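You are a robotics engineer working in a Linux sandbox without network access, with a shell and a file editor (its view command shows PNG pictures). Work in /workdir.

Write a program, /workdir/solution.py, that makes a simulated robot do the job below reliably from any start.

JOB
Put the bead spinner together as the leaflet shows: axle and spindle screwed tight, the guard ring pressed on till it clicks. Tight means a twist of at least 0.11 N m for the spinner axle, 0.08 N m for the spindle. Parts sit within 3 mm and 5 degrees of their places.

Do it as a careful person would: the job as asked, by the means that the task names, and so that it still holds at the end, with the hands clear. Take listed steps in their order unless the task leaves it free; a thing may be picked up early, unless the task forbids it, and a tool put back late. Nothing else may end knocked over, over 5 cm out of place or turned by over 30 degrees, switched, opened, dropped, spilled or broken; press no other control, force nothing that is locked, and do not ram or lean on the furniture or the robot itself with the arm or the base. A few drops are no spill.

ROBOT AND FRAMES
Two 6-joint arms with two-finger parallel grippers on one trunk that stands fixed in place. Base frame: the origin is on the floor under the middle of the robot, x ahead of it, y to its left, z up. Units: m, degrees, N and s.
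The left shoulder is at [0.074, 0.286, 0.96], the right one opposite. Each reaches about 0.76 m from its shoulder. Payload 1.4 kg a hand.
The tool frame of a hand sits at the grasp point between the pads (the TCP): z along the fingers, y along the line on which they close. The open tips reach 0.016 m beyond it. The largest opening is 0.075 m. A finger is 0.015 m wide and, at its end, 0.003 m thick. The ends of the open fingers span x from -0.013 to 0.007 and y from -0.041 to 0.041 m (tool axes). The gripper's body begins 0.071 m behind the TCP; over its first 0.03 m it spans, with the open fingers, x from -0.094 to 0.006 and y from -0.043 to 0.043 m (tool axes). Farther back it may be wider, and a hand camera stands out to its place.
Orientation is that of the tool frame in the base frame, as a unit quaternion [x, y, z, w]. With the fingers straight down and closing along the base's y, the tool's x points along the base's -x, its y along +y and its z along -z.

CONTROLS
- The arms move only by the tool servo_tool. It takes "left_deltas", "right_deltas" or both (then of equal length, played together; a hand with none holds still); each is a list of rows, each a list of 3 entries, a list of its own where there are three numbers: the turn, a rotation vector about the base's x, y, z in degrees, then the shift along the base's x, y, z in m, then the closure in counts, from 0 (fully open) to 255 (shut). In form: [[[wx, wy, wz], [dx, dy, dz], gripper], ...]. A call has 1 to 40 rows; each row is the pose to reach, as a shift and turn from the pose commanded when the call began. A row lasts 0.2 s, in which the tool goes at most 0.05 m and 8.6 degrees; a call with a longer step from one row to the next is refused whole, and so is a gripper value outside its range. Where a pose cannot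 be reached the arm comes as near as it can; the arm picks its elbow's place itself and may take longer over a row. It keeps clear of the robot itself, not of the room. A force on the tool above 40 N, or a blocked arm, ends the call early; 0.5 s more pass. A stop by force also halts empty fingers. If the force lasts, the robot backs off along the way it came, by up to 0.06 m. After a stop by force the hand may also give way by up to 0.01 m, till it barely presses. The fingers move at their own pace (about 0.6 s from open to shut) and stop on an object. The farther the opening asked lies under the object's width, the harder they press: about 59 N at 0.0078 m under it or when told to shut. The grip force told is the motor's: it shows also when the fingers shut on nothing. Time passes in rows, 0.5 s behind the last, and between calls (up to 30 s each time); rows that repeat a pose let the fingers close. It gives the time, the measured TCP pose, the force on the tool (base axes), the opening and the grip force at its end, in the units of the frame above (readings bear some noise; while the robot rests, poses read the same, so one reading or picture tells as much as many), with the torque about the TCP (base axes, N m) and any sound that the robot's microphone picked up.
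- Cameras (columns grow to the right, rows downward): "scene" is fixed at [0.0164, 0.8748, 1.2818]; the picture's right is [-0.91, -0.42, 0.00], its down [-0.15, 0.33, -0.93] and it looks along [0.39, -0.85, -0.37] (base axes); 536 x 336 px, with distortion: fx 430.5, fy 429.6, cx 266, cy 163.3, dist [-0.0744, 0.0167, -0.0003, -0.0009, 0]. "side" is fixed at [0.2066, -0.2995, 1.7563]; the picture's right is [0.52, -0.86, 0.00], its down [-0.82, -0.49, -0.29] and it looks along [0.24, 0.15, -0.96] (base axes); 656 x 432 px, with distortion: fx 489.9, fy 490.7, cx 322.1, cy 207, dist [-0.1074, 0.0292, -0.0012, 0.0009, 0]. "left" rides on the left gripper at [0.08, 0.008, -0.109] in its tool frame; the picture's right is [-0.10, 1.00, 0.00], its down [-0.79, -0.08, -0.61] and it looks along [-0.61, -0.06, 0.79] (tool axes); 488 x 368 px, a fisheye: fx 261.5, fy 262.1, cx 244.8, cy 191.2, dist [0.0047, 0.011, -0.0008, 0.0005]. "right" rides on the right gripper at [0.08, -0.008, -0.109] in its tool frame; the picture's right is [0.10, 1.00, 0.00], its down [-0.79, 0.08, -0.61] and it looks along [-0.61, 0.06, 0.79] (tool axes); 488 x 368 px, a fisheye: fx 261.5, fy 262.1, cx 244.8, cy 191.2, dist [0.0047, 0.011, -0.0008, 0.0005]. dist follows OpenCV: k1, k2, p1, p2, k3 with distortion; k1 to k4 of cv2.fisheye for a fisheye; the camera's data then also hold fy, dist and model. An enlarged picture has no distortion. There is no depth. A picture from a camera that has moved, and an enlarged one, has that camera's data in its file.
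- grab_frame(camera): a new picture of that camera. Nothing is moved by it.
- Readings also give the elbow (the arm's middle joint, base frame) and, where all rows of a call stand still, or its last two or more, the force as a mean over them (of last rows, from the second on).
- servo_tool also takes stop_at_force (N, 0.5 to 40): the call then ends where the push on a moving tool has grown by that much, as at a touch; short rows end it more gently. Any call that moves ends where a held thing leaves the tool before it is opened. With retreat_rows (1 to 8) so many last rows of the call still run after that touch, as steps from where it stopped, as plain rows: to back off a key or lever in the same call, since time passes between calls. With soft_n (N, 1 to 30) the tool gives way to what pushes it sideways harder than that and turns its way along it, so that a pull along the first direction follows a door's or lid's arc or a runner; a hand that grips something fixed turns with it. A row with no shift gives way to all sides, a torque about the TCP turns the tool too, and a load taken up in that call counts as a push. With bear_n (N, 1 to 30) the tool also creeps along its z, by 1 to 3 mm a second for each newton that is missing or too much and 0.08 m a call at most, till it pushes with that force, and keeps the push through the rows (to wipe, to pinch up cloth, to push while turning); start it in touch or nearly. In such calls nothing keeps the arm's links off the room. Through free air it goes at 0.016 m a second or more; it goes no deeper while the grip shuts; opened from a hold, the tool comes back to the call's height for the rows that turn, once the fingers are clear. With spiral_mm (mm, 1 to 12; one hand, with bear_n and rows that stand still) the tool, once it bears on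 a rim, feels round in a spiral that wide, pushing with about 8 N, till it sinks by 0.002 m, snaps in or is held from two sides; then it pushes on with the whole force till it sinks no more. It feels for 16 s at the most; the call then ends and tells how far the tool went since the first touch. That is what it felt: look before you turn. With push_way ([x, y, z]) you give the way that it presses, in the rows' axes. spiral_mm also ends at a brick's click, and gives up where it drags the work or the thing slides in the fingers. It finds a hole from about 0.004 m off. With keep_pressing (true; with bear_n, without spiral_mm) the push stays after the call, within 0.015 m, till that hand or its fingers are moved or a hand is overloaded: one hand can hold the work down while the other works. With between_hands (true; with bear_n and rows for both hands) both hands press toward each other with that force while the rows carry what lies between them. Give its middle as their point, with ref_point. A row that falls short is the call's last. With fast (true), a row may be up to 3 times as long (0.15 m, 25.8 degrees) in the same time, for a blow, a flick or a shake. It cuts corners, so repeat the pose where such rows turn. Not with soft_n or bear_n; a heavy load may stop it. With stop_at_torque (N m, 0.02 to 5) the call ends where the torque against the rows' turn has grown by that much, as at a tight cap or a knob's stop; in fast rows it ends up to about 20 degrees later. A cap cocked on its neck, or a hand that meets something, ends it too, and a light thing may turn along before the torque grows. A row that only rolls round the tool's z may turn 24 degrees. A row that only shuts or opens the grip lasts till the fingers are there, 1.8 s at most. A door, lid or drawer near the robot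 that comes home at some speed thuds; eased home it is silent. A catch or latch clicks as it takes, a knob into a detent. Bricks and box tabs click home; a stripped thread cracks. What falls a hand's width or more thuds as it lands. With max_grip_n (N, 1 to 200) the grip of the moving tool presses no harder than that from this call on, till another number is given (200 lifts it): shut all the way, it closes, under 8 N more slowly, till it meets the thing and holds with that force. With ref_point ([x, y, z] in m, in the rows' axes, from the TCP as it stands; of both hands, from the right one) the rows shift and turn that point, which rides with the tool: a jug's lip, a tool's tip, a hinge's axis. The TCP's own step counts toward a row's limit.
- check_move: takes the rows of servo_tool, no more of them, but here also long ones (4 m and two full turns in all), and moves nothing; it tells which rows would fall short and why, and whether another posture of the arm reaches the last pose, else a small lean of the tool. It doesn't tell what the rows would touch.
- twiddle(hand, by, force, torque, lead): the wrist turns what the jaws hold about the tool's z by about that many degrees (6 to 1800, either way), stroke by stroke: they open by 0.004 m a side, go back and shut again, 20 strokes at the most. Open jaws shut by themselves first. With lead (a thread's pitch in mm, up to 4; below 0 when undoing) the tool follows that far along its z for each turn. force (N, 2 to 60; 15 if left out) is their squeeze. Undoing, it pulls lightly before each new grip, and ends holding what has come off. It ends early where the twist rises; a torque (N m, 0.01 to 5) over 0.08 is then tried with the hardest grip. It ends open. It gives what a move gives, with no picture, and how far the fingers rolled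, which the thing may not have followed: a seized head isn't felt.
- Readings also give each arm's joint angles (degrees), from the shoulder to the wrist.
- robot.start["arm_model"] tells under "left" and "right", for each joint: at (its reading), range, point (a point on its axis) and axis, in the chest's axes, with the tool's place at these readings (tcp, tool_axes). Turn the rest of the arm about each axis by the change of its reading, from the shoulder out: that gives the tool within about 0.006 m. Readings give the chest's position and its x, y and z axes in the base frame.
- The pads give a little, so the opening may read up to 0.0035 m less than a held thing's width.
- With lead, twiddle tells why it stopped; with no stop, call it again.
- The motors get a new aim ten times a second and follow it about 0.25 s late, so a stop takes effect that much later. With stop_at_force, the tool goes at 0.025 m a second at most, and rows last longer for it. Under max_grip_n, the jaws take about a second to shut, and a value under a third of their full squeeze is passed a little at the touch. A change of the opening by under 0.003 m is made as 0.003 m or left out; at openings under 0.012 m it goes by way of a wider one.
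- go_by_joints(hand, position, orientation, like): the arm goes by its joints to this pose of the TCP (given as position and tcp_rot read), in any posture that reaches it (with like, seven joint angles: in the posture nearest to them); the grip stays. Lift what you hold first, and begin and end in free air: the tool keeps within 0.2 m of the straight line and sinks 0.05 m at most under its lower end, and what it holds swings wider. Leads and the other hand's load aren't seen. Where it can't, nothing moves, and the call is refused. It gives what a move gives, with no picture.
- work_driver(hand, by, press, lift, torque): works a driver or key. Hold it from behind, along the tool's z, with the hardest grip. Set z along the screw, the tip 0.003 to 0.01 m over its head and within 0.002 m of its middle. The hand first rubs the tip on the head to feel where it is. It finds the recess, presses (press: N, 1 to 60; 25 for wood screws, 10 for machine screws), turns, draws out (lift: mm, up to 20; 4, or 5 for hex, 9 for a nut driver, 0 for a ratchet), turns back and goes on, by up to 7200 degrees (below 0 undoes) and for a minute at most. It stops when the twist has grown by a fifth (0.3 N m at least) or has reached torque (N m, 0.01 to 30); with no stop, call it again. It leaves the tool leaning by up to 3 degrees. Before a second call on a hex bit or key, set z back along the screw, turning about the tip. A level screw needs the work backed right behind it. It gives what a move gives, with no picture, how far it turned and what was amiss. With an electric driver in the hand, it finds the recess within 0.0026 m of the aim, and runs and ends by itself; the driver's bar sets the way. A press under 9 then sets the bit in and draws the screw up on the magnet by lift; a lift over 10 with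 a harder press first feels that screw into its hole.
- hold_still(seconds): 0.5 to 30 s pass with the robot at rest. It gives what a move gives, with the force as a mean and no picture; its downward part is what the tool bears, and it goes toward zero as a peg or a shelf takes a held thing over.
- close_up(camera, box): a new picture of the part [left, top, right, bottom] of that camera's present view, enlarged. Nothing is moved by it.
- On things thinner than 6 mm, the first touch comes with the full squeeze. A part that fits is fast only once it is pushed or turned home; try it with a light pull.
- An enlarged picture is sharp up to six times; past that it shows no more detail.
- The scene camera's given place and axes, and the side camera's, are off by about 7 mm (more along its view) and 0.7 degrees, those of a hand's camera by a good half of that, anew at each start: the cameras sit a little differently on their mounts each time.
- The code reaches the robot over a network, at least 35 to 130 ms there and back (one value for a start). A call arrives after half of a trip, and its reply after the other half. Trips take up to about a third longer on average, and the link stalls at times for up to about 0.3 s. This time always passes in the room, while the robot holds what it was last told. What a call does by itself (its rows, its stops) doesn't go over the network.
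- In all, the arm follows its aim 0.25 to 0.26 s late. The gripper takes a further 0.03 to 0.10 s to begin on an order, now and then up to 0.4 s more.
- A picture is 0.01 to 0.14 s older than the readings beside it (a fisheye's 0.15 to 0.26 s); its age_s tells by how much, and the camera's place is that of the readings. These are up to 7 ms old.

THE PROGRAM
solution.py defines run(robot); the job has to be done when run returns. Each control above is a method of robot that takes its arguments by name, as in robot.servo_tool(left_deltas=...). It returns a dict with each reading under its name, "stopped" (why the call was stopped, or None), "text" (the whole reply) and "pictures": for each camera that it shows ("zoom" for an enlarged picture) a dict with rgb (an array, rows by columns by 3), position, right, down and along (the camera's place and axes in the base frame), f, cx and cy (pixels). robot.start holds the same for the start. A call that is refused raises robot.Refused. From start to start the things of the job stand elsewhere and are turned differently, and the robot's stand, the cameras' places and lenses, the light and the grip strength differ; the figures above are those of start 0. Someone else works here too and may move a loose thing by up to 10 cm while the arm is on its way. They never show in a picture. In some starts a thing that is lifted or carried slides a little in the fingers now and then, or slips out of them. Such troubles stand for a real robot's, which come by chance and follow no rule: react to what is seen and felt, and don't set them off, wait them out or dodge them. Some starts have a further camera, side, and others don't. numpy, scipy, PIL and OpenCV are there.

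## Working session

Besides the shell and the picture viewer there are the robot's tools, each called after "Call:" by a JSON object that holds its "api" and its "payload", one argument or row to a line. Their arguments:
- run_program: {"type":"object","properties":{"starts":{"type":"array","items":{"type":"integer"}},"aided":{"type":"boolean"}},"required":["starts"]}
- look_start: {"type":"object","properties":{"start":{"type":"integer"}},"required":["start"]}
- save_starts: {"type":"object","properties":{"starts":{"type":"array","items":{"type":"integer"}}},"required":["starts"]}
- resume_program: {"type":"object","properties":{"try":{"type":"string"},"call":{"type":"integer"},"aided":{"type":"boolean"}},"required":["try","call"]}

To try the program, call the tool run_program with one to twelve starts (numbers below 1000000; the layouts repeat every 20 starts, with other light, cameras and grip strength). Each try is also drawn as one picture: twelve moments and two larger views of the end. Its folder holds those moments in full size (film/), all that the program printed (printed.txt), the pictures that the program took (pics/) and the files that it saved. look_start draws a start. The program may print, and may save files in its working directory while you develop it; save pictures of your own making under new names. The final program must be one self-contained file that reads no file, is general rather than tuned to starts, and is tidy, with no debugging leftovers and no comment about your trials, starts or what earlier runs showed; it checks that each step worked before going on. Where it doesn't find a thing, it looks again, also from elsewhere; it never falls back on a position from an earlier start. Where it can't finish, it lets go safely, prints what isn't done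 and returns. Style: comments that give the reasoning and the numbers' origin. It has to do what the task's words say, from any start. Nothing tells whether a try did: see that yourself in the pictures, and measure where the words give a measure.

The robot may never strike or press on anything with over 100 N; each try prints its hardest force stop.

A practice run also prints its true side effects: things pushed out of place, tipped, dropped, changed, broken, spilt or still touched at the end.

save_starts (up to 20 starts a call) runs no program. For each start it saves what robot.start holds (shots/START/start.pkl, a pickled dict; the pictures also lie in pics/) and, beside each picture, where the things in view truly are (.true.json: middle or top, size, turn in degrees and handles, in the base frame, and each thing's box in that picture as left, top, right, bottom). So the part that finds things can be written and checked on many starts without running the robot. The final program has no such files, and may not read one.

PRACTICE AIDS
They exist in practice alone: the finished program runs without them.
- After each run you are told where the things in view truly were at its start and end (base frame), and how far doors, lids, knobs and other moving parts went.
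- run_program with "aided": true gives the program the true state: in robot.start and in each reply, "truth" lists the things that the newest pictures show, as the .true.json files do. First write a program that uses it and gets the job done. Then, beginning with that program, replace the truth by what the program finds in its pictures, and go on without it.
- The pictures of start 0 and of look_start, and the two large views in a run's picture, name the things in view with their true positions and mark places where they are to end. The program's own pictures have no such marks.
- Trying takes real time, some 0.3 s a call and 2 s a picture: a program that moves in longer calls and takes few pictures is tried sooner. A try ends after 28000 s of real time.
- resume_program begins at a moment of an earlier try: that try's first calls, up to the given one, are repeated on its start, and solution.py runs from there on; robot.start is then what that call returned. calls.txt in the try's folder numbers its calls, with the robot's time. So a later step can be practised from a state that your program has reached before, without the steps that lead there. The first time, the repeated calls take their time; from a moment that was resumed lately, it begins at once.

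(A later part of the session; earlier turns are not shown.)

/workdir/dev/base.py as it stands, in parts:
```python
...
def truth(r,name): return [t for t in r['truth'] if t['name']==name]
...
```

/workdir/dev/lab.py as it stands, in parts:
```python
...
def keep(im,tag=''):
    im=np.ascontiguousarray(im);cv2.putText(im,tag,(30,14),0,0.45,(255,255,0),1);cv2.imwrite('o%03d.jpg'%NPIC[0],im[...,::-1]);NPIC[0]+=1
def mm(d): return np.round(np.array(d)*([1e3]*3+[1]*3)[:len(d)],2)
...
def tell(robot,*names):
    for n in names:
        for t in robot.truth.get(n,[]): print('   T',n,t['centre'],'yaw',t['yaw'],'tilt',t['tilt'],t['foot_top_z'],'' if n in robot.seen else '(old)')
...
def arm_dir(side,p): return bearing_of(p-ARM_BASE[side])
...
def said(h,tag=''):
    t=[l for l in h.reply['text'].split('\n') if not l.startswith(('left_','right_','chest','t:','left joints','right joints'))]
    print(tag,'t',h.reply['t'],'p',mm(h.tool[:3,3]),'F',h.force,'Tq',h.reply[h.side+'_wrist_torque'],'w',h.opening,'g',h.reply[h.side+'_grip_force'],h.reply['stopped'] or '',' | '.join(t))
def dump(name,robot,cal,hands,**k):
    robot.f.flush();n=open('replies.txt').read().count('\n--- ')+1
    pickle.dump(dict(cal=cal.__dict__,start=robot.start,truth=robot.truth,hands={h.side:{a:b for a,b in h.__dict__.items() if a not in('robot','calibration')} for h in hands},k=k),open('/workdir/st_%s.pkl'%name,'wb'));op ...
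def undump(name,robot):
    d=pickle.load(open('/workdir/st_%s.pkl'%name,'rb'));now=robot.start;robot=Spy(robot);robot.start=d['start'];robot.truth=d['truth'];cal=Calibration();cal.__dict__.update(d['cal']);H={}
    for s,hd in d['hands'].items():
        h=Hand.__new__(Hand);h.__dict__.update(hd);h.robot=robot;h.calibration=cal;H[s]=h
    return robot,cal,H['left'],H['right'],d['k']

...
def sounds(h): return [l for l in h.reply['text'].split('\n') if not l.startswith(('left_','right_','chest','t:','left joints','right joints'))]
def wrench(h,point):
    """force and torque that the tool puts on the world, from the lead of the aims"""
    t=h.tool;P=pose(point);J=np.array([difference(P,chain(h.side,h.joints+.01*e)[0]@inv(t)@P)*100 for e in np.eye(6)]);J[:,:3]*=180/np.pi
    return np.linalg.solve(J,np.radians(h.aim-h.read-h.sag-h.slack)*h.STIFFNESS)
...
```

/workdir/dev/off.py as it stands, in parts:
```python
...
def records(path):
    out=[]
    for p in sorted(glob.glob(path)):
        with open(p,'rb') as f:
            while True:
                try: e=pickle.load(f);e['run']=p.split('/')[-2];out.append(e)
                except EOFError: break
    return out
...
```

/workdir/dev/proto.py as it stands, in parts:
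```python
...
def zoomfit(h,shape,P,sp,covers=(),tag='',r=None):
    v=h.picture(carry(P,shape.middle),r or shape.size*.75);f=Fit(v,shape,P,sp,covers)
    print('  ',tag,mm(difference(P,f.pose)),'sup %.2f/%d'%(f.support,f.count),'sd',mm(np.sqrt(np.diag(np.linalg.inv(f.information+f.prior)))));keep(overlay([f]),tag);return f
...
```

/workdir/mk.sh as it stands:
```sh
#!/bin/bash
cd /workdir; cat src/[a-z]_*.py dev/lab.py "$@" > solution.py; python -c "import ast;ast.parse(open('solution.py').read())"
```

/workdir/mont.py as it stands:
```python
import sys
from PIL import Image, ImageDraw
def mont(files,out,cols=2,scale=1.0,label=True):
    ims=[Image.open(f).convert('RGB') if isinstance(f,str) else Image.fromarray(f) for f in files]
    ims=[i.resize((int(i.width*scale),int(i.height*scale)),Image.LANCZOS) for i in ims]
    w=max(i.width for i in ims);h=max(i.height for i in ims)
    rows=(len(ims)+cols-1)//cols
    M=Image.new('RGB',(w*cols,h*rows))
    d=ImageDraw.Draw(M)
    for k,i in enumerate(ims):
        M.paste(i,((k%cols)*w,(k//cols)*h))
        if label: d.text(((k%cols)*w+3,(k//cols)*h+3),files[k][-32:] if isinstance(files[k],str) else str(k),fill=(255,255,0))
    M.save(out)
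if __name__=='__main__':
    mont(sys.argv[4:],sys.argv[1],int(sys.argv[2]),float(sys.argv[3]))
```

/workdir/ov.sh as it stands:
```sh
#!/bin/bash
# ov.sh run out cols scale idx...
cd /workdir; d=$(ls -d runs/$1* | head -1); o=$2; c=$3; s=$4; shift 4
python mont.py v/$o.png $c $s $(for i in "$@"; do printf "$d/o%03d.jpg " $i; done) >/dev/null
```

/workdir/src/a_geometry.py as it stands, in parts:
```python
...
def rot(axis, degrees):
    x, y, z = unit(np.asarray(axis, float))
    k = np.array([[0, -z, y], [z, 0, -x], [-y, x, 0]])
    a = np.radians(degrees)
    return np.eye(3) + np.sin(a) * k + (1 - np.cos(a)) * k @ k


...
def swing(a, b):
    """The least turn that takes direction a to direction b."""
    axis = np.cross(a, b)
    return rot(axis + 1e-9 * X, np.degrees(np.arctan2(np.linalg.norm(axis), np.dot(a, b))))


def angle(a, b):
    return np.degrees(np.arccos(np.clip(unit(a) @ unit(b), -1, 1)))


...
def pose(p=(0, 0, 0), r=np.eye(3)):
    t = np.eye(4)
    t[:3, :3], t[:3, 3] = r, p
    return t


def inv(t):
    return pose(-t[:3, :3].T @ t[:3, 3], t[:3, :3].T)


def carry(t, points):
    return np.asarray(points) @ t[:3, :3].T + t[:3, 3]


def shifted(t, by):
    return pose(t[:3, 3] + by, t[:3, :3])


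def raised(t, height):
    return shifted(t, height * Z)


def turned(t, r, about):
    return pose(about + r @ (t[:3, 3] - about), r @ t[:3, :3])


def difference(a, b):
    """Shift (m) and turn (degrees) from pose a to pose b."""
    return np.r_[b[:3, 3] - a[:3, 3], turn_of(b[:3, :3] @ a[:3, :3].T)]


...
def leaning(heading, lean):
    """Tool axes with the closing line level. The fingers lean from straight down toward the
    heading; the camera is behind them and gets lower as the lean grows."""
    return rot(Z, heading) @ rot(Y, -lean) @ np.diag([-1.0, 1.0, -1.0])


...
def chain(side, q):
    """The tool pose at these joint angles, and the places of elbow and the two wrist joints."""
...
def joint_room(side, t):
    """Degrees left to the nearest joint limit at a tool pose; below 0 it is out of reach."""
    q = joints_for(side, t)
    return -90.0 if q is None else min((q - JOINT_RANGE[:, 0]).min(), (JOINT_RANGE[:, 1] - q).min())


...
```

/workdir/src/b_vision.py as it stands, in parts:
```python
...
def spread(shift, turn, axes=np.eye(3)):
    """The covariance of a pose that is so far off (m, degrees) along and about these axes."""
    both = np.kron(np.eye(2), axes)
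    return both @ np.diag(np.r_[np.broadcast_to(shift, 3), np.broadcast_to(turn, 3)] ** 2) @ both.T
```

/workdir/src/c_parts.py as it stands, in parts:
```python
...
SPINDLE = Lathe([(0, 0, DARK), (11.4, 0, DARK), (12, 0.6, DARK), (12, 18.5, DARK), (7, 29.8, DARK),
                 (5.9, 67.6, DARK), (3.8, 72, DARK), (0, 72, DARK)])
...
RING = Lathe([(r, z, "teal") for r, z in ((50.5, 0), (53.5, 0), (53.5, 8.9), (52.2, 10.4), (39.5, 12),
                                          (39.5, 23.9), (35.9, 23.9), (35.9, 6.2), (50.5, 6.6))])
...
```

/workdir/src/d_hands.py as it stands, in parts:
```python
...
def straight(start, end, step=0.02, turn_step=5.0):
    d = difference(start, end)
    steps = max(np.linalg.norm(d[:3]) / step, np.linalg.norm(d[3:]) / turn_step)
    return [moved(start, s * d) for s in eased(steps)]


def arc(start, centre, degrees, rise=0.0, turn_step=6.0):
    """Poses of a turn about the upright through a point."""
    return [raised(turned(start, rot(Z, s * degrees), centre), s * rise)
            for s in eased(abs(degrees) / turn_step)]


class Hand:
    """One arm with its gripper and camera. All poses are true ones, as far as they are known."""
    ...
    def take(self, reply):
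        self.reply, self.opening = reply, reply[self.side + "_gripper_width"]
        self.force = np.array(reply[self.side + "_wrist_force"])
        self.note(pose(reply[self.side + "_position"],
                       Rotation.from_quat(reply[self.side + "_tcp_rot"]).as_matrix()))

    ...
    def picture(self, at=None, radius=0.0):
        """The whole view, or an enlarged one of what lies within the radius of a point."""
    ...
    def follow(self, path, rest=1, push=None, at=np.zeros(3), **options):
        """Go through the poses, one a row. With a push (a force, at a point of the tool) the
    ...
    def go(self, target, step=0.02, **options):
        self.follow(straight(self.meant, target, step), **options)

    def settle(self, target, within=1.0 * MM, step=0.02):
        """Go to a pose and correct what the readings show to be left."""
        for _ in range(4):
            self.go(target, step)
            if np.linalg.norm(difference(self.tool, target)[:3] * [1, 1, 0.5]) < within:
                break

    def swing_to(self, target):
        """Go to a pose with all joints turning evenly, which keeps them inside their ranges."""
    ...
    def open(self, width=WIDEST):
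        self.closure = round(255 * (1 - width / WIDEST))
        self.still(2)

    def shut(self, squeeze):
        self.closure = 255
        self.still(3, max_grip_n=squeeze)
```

```bash
cd /workdir; cat runs/030_start10/dumps.txt; cat > dev/x18.py <<'EOF'
def check(h,poses):
    now=chain(h.side,h.aim)[0];rows=[[difference(now,p)[3:].tolist(),difference(now,p)[:3].tolist(),h.closure] for p in poses]
    return h.robot.check_move(**{h.side+'_deltas':rows})['text'][:200]
def run(robot):
    robot,cal,L,R,k=undump('seated',robot);B=k['B'];S=k['S'];a=arm_dir('right',B[:3,3]);pt=np.array([0,0,.008])
    def at(hd,h,lean=35): 
        r=leaning(hd,lean);return pose(S[:3,3]+h*Z-r@pt,r)
    R.open(.045);Q=raised(B,.028);tip=np.array([.007,0,.0153]);HD=-75
    def hold(up,out=0,hd=HD): 
        r=leaning(hd,72);return pose(Q[:3,3]+(.011+up)*Z-(.0475+out)*rot(Z,hd)@X-r@tip,r)
    L.shut(20);print('room',joint_room('left',hold(0)),joint_room('left',hold(.08,.06)));L.swing_to(hold(.08,.06))
    for hd in(-90,-75,-50,-30,-10): print(hd,check(L,straight(L.meant,hold(0,0,hd),.01,8)))
    for up,out in((.03,.02),(.01,.003)):
        L.settle(hold(up,out));f=zoomfit(L,RING,Q,spread(.003,[.7,.7,.01]),[(SPINDLE,S)],tag='ring');Q=pose(f.pose[:3,3])
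    L.settle(hold(.003));L.follow([hold(0)]*3,push=-10*Z,at=tip);said(L,'held');print(mm(difference(hold(0),L.tool)));v=L.picture(carry(L.tool,tip),.04);keep(v.lens['rgb']);tell(robot,'spindle','guard ring')
    print('R',check(R,arc(R.meant,S[:3,3],-110)))
    g=turned(S,rot(rot(Z,HD)@Y,-5),B[:3,3]+.015*Z);f=zoomfit(R,SPINDLE,g,spread(.003,[3,3,.01]),[(RING,Q)],tag='tilted');St=f.pose;ax=St[:3,2];print('tilt',angle(ax,Z))
    T=turned(shifted(at(a+60,.055),St[:3,3]-S[:3,3]),swing(Z,ax),St[:3,3]);R.settle(T);R.shut(60);R.follow([R.meant],push=-6*Z,at=pt);dump('holding',robot,cal,[L,R],B=B,St=St,Q=Q)
    L0=carry(L.tool,tip);tang=rot(Z,HD)@Y
    for j in range(12):
        R.follow([turned(R.meant,rot(ax,-d),St[:3,3]) for d in(2.5,5)],push=-6*Z,at=pt);L.take(R.reply);lag=difference(R.tool,R.meant)
        v=L.picture(carry(L.tool,tip),.04);w=wrench(L,carry(L.tool,tip))
        print(j,mm(lag)[3:],R.reply['right_wrist_torque'][2],'H moved',mm([(carry(L.tool,tip)-L0)@tang]),'Ft %.2f'%(w[:3]@tang),'read %.1f'%(L.force@tang),[robot.truth[n][0]['yaw'] for n in('spindle','spinner bowl','guard ring')],robot.truth['spinner foot'][0]['centre'][:2],*sounds(R))
    keep(v.lens['rgb'])
EOF
./mk.sh dev/proto.py dev/x18.py
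```

```text
seated call 133 t 1011.6
```

Call:
{"api": "resume_program", "payload": {
  "try": "030_start10",
  "call": 621,
  "aided": true
}}

```text
start 10: the program ran to its end; ended at 1057 s after 51 calls; force stops 0; side effects: sp guard is still touched; sp spindle is still touched; picture: runs/031_start10/film.png
truly, at the start (base frame, m): spinner foot middle [0.464, -0.097, 0.75], turned -87.0 degrees; ball bearing middle [0.388, -0.274, 0.768], turned 91.0 degrees; ball bearing middle [0.304, -0.276, 0.768], turned 91.0 degrees; spacer sleeve middle [0.346, -0.275, 0.773], turned 91.0 degrees; spinner bowl middle [0.459, 0.086, 0.77], turned 88.0 degrees; beading needle middle [0.476, -0.275, 0.796], turned 111.0 degrees; spinner axle middle [0.335, -0.083, 0.753], turned -11.0 degrees; guard ring middle [0.331, 0.064, 0.752], turned -84.0 degrees; spindle middle [0.296, -0.159, 0.75], turned -178.0 degrees; peg block middle [0.394, -0.274, 0.755], turned -89.0 degrees; brake cheek middle [0.358, -0.465, 0.774], turned -93.0 degrees; plain cheek middle [0.428, -0.465, 0.771], turned -86.0 degrees; coil bridge middle [0.503, -0.425, 0.779], turned 3.0 degrees; leaflet middle [0.64, -0.075, 0.873], turned -90.0 degrees; brake cheek middle [0.358, -0.545, 0.774], turned -87.0 degrees; plain cheek middle [0.428, -0.545, 0.771], turned -94.0 degrees
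truly, at the end (base frame, m): spinner foot middle [0.456, -0.103, 0.75], turned -100.0 degrees; spinner bowl middle [0.459, -0.079, 0.804], turned -98.0 degrees; beading needle middle [0.475, -0.275, 0.796], turned 111.0 degrees; spinner axle middle [0.46, -0.08, 0.779], turned -143.0 degrees; guard ring middle [0.459, -0.078, 0.814], turned 104.0 degrees; spindle middle [0.457, -0.074, 0.858], turned 44.0 degrees; leaflet middle [0.64, -0.075, 0.873], turned -90.0 degrees; peg block middle [0.393, -0.274, 0.755], turned -89.0 degrees; coil bridge middle [0.503, -0.425, 0.779], turned 3.0 degrees; plain cheek middle [0.428, -0.465, 0.771], turned -86.0 degrees; brake cheek middle [0.358, -0.465, 0.774], turned -93.0 degrees
room 41.63532191811957 37.43811433296834
-90 every row is in reach
-75 every row is in reach
-50 every row is in reach
-30 every row is in reach
-10 every row is in reach
   ring [ 0.59 -1.42  1.65 -0.01 -0.49 -0.  ] sup 0.91/185 sd [0.09 0.25 0.09 0.13 0.06 0.01]
   ring [-0.23 -3.74  0.87 -0.84 -0.5  -0.  ] sup 0.55/349 sd [0.14 0.41 0.14 0.18 0.08 0.01]
held t 1036.6 p [442.41 -19.7  815.94] F [-0.8  0.1 10.1] Tq [-0.1, -0.15, 0.01] w 0.0 g 28.5  
[  0.95   7.07 -10.18   1.77   1.32   2.41]
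   T spindle [0.46, -0.074, 0.858] yaw 95.0 tilt 5 [0.821, 0.895] 
   T guard ring [0.46, -0.078, 0.814] yaw 133.0 tilt 5 [0.796, 0.833] 
R every row is in reach
   tilted [ 0.31 -0.42  0.29 -4.31  0.81  0.01] sup 0.79/179 sd [0.06 0.36 0.12 1.19 0.1  0.01]
tilt 9.150031361723958
0 [ 0.47 -0.46 -0.02] 0.04 H moved [0.01] Ft -0.48 read 0.3 [90.0, -70.0, 132.0] [0.456, -0.103]
1 [ 0.38 -0.57 -0.24] 0.04 H moved [0.11] Ft -0.55 read 0.0 [86.0, -71.0, 131.0] [0.456, -0.103]
2 [ 0.27 -0.78 -0.3 ] 0.04 H moved [0.11] Ft -0.58 read 0.7 [81.0, -73.0, 130.0] [0.456, -0.103]
3 [ 0.25 -0.6  -0.24] 0.07 H moved [0.14] Ft -0.58 read 0.2 [76.0, -75.0, 128.0] [0.456, -0.103]
4 [ 0.14 -0.71 -0.24] 0.17 H moved [1.17] Ft -1.11 read 0.2 [71.0, -76.0, 126.0] [0.456, -0.103]
5 [-0.02 -0.89 -0.56] 0.08 H moved [1.74] Ft -1.03 read 1.3 [66.0, -77.0, 125.0] [0.456, -0.103]
6 [ 0.02 -0.92 -0.52] 0.09 H moved [2.53] Ft -0.57 read 1.0 [64.0, -78.0, 124.0] [0.456, -0.103]
7 [ 0.04 -0.9  -0.6 ] 0.14 H moved [3.77] Ft -0.44 read 1.0 [62.0, -80.0, 122.0] [0.456, -0.103]
8 [-0.16 -0.94 -0.31] 0.11 H moved [3.73] Ft -0.31 read -0.5 [58.0, -84.0, 118.0] [0.456, -0.103]
9 [-0.37 -1.01 -0.03] 0.03 H moved [3.29] Ft -0.47 read 0.7 [53.0, -89.0, 113.0] [0.456, -0.103]
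10 [-0.58 -1.24 -0.5 ] 0.04 H moved [2.97] Ft -0.53 read -0.2 [49.0, -94.0, 109.0] [0.456, -0.103]
11 [-0.63 -1.09 -0.22] 0.1 H moved [2.82] Ft -0.59 read 0.4 [44.0, -98.0, 104.0] [0.456, -0.103]
```

```bash
cd /workdir; ./ov.sh 031 o 3 0.9 0 1 2 3 4; cat runs/031_start10/dumps.txt; ls runs/031_start10/film
```

```text
holding call 27 t 1041.3
00_671s.png
01_707s.png
02_746s.png
03_746s.png
04_789s.png
05_832s.png
06_878s.png
07_924s.png
08_975s.png
09_975s.png
10_1026s.png
11_1057s.png
```

View /workdir/v/o.png

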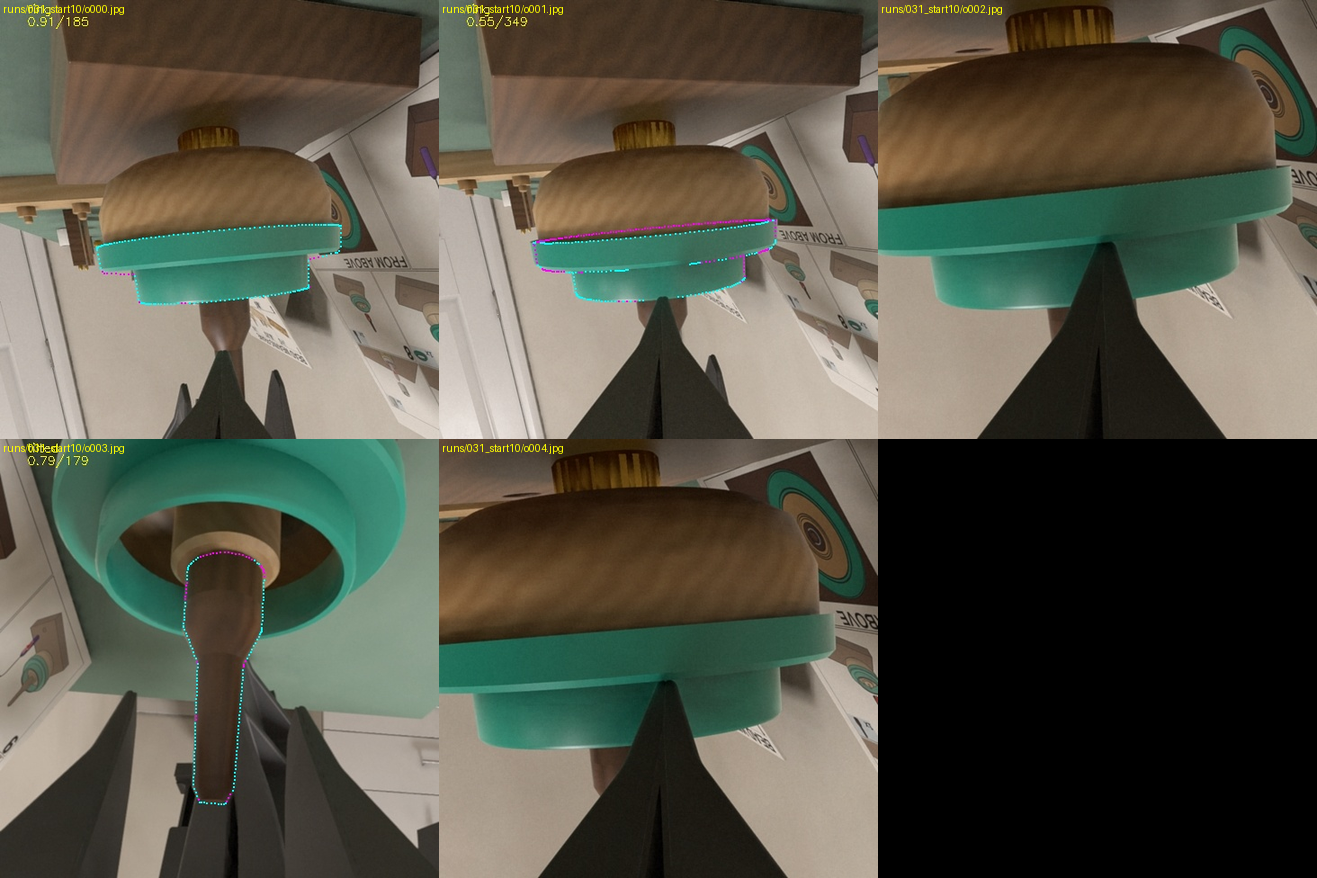

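View /workdir/runs/031_start10/film.png

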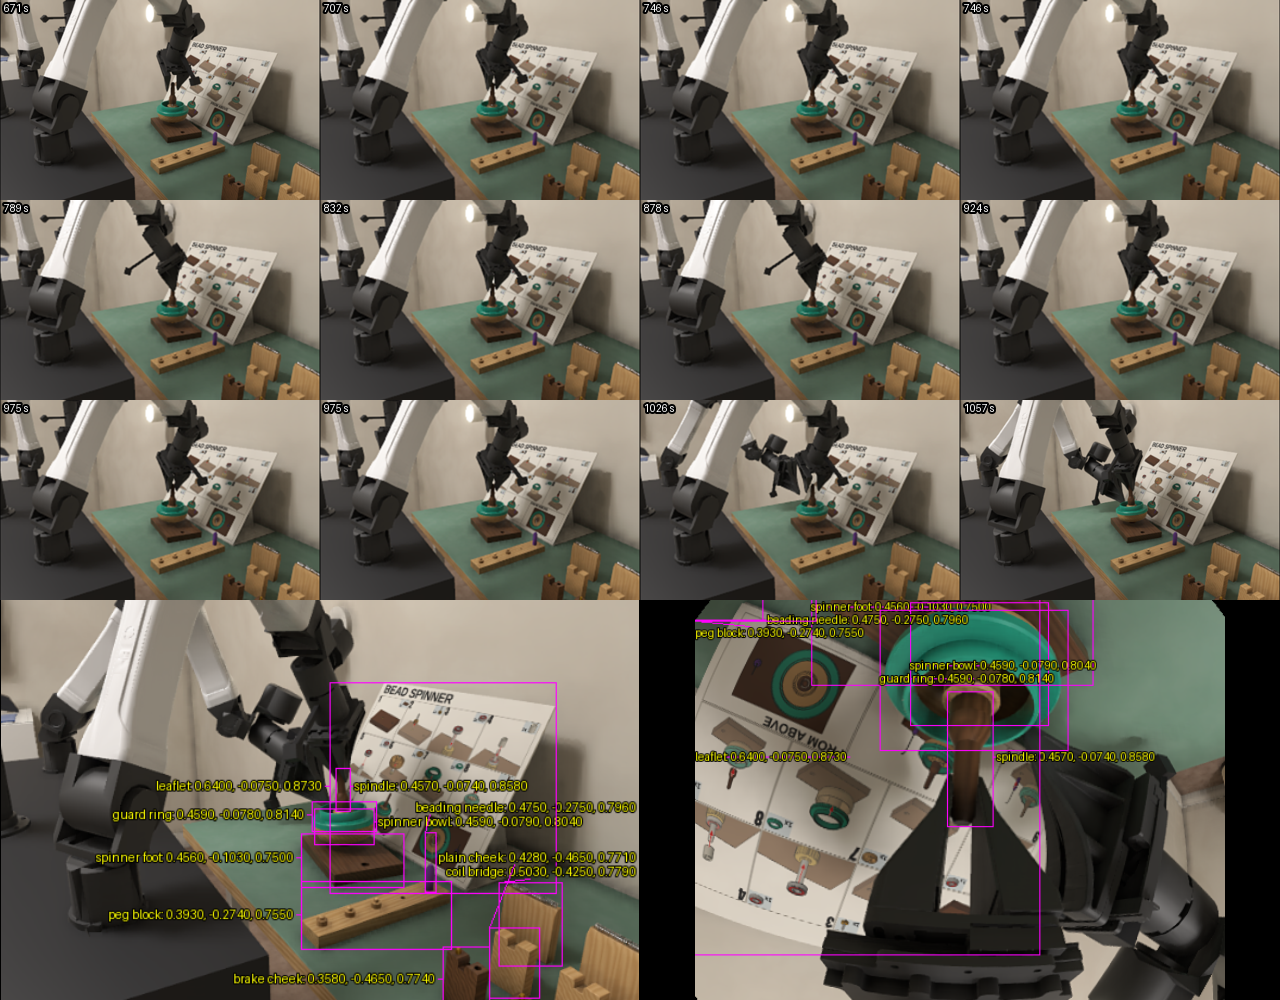

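```bash
cd /workdir; cat > dev/p4.py <<'EOF'
exec(open('/workdir/dev/off.py').read())
def wr(m,pt):
    q=m['read'];t=chain(m['side'],q)[0];P=pose(carry(t,pt));J=np.array([difference(P,chain(m['side'],q+.01*e)[0]@inv(t)@P)*100 for e in np.eye(6)]);J[:,:3]*=180/np.pi
    return np.linalg.solve(J,np.radians(m['aim']-m['read']-m['sag']-m['slack'])*Hand.STIFFNESS)
np.set_printoptions(precision=3)
for m in records(sys.argv[1]+'/moves.pkl'):
    if m['side']=='right' and m['touch']: print(wr(m,[0,0,.008]),m['aim']-m['read']-m['sag']-m['slack'],m['opening'])
EOF
python dev/p4.py runs/031_start10; grep "right_grip_force" runs/031_start10/replies.txt | tail -3;  python dev/p4.py runs/030_start10 | awk 'NR%2==1' | tail -6
```

```text
[-9.794 -3.947 -8.683  1.358 -2.49  -0.789] [-0.069  1.516  2.403  0.481  1.514 -0.221] 0.0115
[-9.584 -3.815 -8.818  1.351 -2.47  -0.76 ] [-0.04   1.559  2.486  0.645  1.515  0.127] 0.0115
[-9.225 -3.498 -8.7    1.28  -2.401 -0.708] [0.038 1.561 2.5   0.819 1.507 0.439] 0.0115
[-10.346  -3.85   -8.991   1.406  -2.709  -0.734] [0.117 1.473 2.67  0.905 1.506 0.54 ] 0.0115
[-3.937 -1.353 -7.15   0.563 -1.064 -0.27 ] [0.089 1.862 2.009 1.665 1.162 0.509] 0.0115
[-4.118 -1.435 -7.195  0.576 -1.122 -0.247] [0.117 1.846 2.064 1.852 1.042 0.499] 0.0115
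[-4.873 -1.301 -7.417  0.577 -1.33  -0.297] [0.263 1.816 2.161 1.882 1.169 0.849] 0.0115
[-5.007 -1.596 -7.47   0.633 -1.379 -0.241] [0.24  1.799 2.215 2.023 0.839 0.815] 0.0115
[-4.42  -1.596 -7.425  0.602 -1.25  -0.171] [0.187 1.854 2.194 2.167 0.528 0.861] 0.0115
[-3.276 -0.921 -7.12   0.391 -0.955 -0.101] [0.245 1.952 2.068 2.399 0.275 0.581] 0.0115
[-2.622 -0.374 -6.898  0.229 -0.782 -0.063] [0.328 2.006 1.979 2.545 0.045 0.318] 0.0115
[-3.168  0.061 -7.017  0.143 -0.925 -0.126] [0.522 2.004 2.015 2.501 0.313 0.757] 0.0115
[-1.757  0.574 -6.642 -0.023 -0.549 -0.085] [ 0.453  2.104  1.848  2.684 -0.218  0.488] 0.0115
right_grip_force: 50.8
right_grip_force: 50.1
right_grip_force: 49.7
[-0.982  0.558 -7.647 -0.067 -0.221 -0.042] [ 0.327  2.63   1.969  2.162 -3.557  0.57 ] 0.0115
[-0.216  0.18  -7.723  0.013 -0.064 -0.018] [ 0.083  2.693  1.949  2.068 -4.045  0.351] 0.0115
[-2.747 -1.031 -8.692  0.296 -0.784  0.189] [ 0.322  2.621  2.283  1.835 -3.62   0.799] 0.0115
[-0.533  0.058 -7.951  0.034 -0.17  -0.022] [ 0.099  2.72   2.009  2.013 -3.752  0.71 ] 0.0115
[ 1.037  2.045 -7.419 -0.386  0.307 -0.273] [ 0.254  2.882  1.772  2.143 -3.715  0.755] 0.0115
[-2.063 -1.113 -8.769  0.321 -0.621  0.185] [ 0.166  2.705  2.272  1.838 -4.165  0.71 ] 0.0115
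```

```bash
cd /workdir; cat > dev/x19.py <<'EOF'
def check(h,poses):
    now=chain(h.side,h.aim)[0];rows=[[difference(now,p)[3:].tolist(),difference(now,p)[:3].tolist(),h.closure] for p in poses]
    return h.robot.check_move(**{h.side+'_deltas':rows})['text'][:200]
def run(robot):
    robot,cal,L,R,k=undump('seated',robot);B=k['B'];S=k['S'];a=arm_dir('right',B[:3,3]);pt=np.array([0,0,.008])
    def at(hd,h,lean=62): 
        r=leaning(hd,lean);return pose(S[:3,3]+h*Z-r@pt,r)
    R.open(.04);R.go(at(75,.052));Q=raised(B,.028);tip=np.array([.007,0,.0153]);HD=-45
    def hold(up,out=0,hd=HD): 
        r=leaning(hd,55);return pose(Q[:3,3]+(.0165+up)*Z+rot(Z,hd)@[.004-out,.0375,0]-r@tip,r)
    L.open(.018);print('room',joint_room('left',hold(0)),joint_room('left',hold(.08,.06)));L.swing_to(hold(.07,.08))
    for hd in(-90,-45,-20,0): print(hd,check(L,straight(L.meant,hold(0,0,hd),.01,8)))
    for up,out in((.04,.02),(.014,0)):
        L.settle(hold(up,out));f=zoomfit(L,RING,Q,spread(.003,[.7,.7,.01]),[(SPINDLE,S)],tag='ring');Q=pose(f.pose[:3,3])
    L.settle(hold(0),step=.005);L.shut(30);said(L,'held');print(mm(difference(hold(0),L.tool)));v=L.picture(carry(L.tool,tip),.06);keep(v.lens['rgb']);tell(robot,'spindle','guard ring')
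    print('R',check(R,arc(R.meant,S[:3,3],-110)));L0=carry(L.tool,tip);tang=rot(Z,HD)@X;Q0=Q
    dump('pinched',robot,cal,[L,R],B=B,S=S,Q=Q)
    for hgt,n,d in((.052,10,4),(.012,12,3)):
        R.open(.04);print(check(R,straight(R.meant,at(75,hgt),.01,8)));R.settle(at(75,hgt));R.shut(60);R.follow([R.meant],push=-2*Z,at=pt);print('grip',hgt,R.opening,R.reply['right_wrist_torque'][2])
        for j in range(n):
            R.follow([turned(R.meant,rot(Z,-e),S[:3,3]) for e in(d/2,d)],push=-2*Z,at=pt,rest=2);L.take(R.reply);lag=difference(R.tool,R.meant);tq=[R.reply['right_wrist_torque'][2]]
            for _ in range(2): tq.append(robot.hold_still(seconds=.5)['right_wrist_torque'][2])
            v=L.picture(S[:3,3],.08)
            print(j,mm(lag),tq,'H',mm([(carry(L.tool,tip)-L0)@tang]),'%.1f'%(L.force@tang),[robot.truth[n][0]['yaw'] for n in('spindle','spinner bowl')],robot.truth['spindle'][0]['tilt'],robot.truth['spinner foot'][0]['centre'][:2],*sounds(R))
        R.follow([R.tool],push=0*Z,at=pt);keep(v.lens['rgb'])
EOF
./mk.sh dev/proto.py dev/x19.py
```

```text
(no output)
```

Call:
{"api": "resume_program", "payload": {
  "try": "030_start10",
  "call": 621,
  "aided": true
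}}

```text
start 10: the program ran to its end; ended at 1133 s after 126 calls; force stops 0; side effects: sp guard is still touched; sp spindle is still touched; picture: runs/032_start10/film.png
truly, at the start (base frame, m): spinner foot middle [0.464, -0.097, 0.75], turned -87.0 degrees; ball bearing middle [0.388, -0.274, 0.768], turned 91.0 degrees; ball bearing middle [0.304, -0.276, 0.768], turned 91.0 degrees; spacer sleeve middle [0.346, -0.275, 0.773], turned 91.0 degrees; spinner bowl middle [0.459, 0.086, 0.77], turned 88.0 degrees; beading needle middle [0.476, -0.275, 0.796], turned 111.0 degrees; spinner axle middle [0.335, -0.083, 0.753], turned -11.0 degrees; guard ring middle [0.331, 0.064, 0.752], turned -84.0 degrees; spindle middle [0.296, -0.159, 0.75], turned -178.0 degrees; peg block middle [0.394, -0.274, 0.755], turned -89.0 degrees; brake cheek middle [0.358, -0.465, 0.774], turned -93.0 degrees; plain cheek middle [0.428, -0.465, 0.771], turned -86.0 degrees; coil bridge middle [0.503, -0.425, 0.779], turned 3.0 degrees; leaflet middle [0.64, -0.075, 0.873], turned -90.0 degrees; brake cheek middle [0.358, -0.545, 0.774], turned -87.0 degrees; plain cheek middle [0.428, -0.545, 0.771], turned -94.0 degrees
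truly, at the end (base frame, m): spinner foot middle [0.456, -0.106, 0.75], turned -99.0 degrees; spinner bowl middle [0.459, -0.084, 0.803], turned -103.0 degrees; beading needle middle [0.475, -0.275, 0.796], turned 111.0 degrees; spinner axle middle [0.46, -0.084, 0.779], turned -142.0 degrees; guard ring middle [0.459, -0.084, 0.814], turned 135.0 degrees; spindle middle [0.459, -0.083, 0.858], turned 39.0 degrees; leaflet middle [0.64, -0.075, 0.873], turned -90.0 degrees; peg block middle [0.393, -0.274, 0.755], turned -89.0 degrees; coil bridge middle [0.503, -0.425, 0.779], turned 3.0 degrees; plain cheek middle [0.428, -0.465, 0.771], turned -86.0 degrees; brake cheek middle [0.358, -0.465, 0.774], turned -93.0 degrees
her arm; short by 0.0 m and 5.0 degrees; no clear posture reaches the last pose from here; it does with the to
every row is in reach
grip 0.052 0.0117 0.02
0 [-2.68  1.48  1.12  0.26 -0.33  0.43] [0.09, 0.05, 0.06] H [0.3] -3.4 [98.0, -64.0] 1 [0.458, -0.105]
1 [-2.25  1.78  0.9  -0.08 -0.21  0.48] [0.05, 0.07, 0.07] H [0.24] -3.2 [95.0, -64.0] 1 [0.458, -0.105]
2 [-2.32  1.85  0.89 -0.02 -0.16  0.05] [0.08, 0.1, 0.08] H [0.24] -3.0 [91.0, -64.0] 1 [0.458, -0.105]
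3 [-2.22  1.71  1.06  0.02 -0.15  0.18] [0.15, 0.11, 0.13] H [0.17] -3.5 [87.0, -64.0] 1 [0.458, -0.105]
4 [-2.16  1.22  1.04  0.25 -0.21  0.02] [0.14, 0.19, 0.2] H [0.09] -2.0 [84.0, -64.0] 1 [0.458, -0.105]
5 [-2.49  1.42  1.01  0.11 -0.05 -0.1 ] [0.14, 0.12, 0.14] H [0.02] -3.8 [80.0, -64.0] 1 [0.458, -0.105]
6 [-2.15  1.09  0.98  0.36  0.24 -0.47] [0.19, 0.21, 0.19] H [0.09] -2.1 [77.0, -65.0] 1 [0.458, -0.105]
7 [-2.08  0.77  0.94  0.35  0.46 -0.66] [0.23, 0.21, 0.23] H [0.09] -2.3 [75.0, -67.0] 1 [0.458, -0.105]
8 [-1.75  0.38  0.98  0.67  0.48 -1.06] [0.27, 0.23, 0.23] H [-0.12] -1.8 [73.0, -70.0] 1 [0.458, -0.105]
9 [-0.98  0.23  0.81  0.65  0.59 -0.95] [0.27, 0.21, 0.22] H [0.02] -1.8 [69.0, -73.0] 1 [0.458, -0.105]
every row is in reach
grip 0.012 0.0232 0.02
0 [-1.06  0.88  2.52  0.72  0.22  0.33] [0.2, 0.22, 0.2] H [-0.2] -1.5 [69.0, -73.0] 2 [0.458, -0.105]
1 [-0.91  1.26  2.61  0.54  0.6   0.21] [0.21, 0.2, 0.18] H [0.03] -1.9 [67.0, -75.0] 1 [0.458, -0.105]
2 [-0.37  1.12  2.61  0.75  0.43  0.06] [0.25, 0.2, 0.26] H [0.19] -2.0 [65.0, -78.0] 1 [0.458, -0.105]
3 [-0.04  1.06  2.8   0.49  0.52 -0.17] [0.25, 0.23, 0.21] H [0.34] -2.5 [62.0, -81.0] 1 [0.458, -0.105]
4 [0.16 1.08 2.69 0.58 0.38 0.  ] [0.25, 0.23, 0.23] H [0.42] -2.6 [59.0, -83.0] 1 [0.458, -0.105]
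5 [ 0.49  0.94  2.59  0.91  0.39 -0.18] [0.26, 0.19, 0.22] H [0.34] -2.4 [56.0, -86.0] 1 [0.458, -0.105]
6 [ 0.53  0.88  2.49  0.72  0.23 -0.13] [0.25, 0.19, 0.22] H [0.42] -2.5 [53.0, -89.0] 1 [0.458, -0.105]
7 [ 0.28  1.31  2.49  0.6   0.31 -0.48] [0.28, 0.24, 0.26] H [0.5] -3.0 [51.0, -92.0] 1 [0.458, -0.105]
8 [ 1.2   1.75  2.56  0.66  0.28 -0.06] [0.24, 0.23, 0.23] H [0.85] -2.1 [47.0, -95.0] 1 [0.457, -0.106]
9 [ 1.21  1.83  2.66  0.55  0.26 -0.35] [0.23, 0.22, 0.23] H [0.7] -2.5 [45.0, -98.0] 1 [0.457, -0.106]
10 [ 1.57  1.96  2.75  0.68  0.   -0.43] [0.25, 0.22, 0.21] H [0.7] -2.6 [42.0, -101.0] 1 [0.456, -0.106]
11 [ 1.64  1.78  2.53  0.82  0.04 -0.78] [0.28, 0.28, 0.27] H [0.55] -2.0 [39.0, -103.0] 1 [0.456, -0.106]
```

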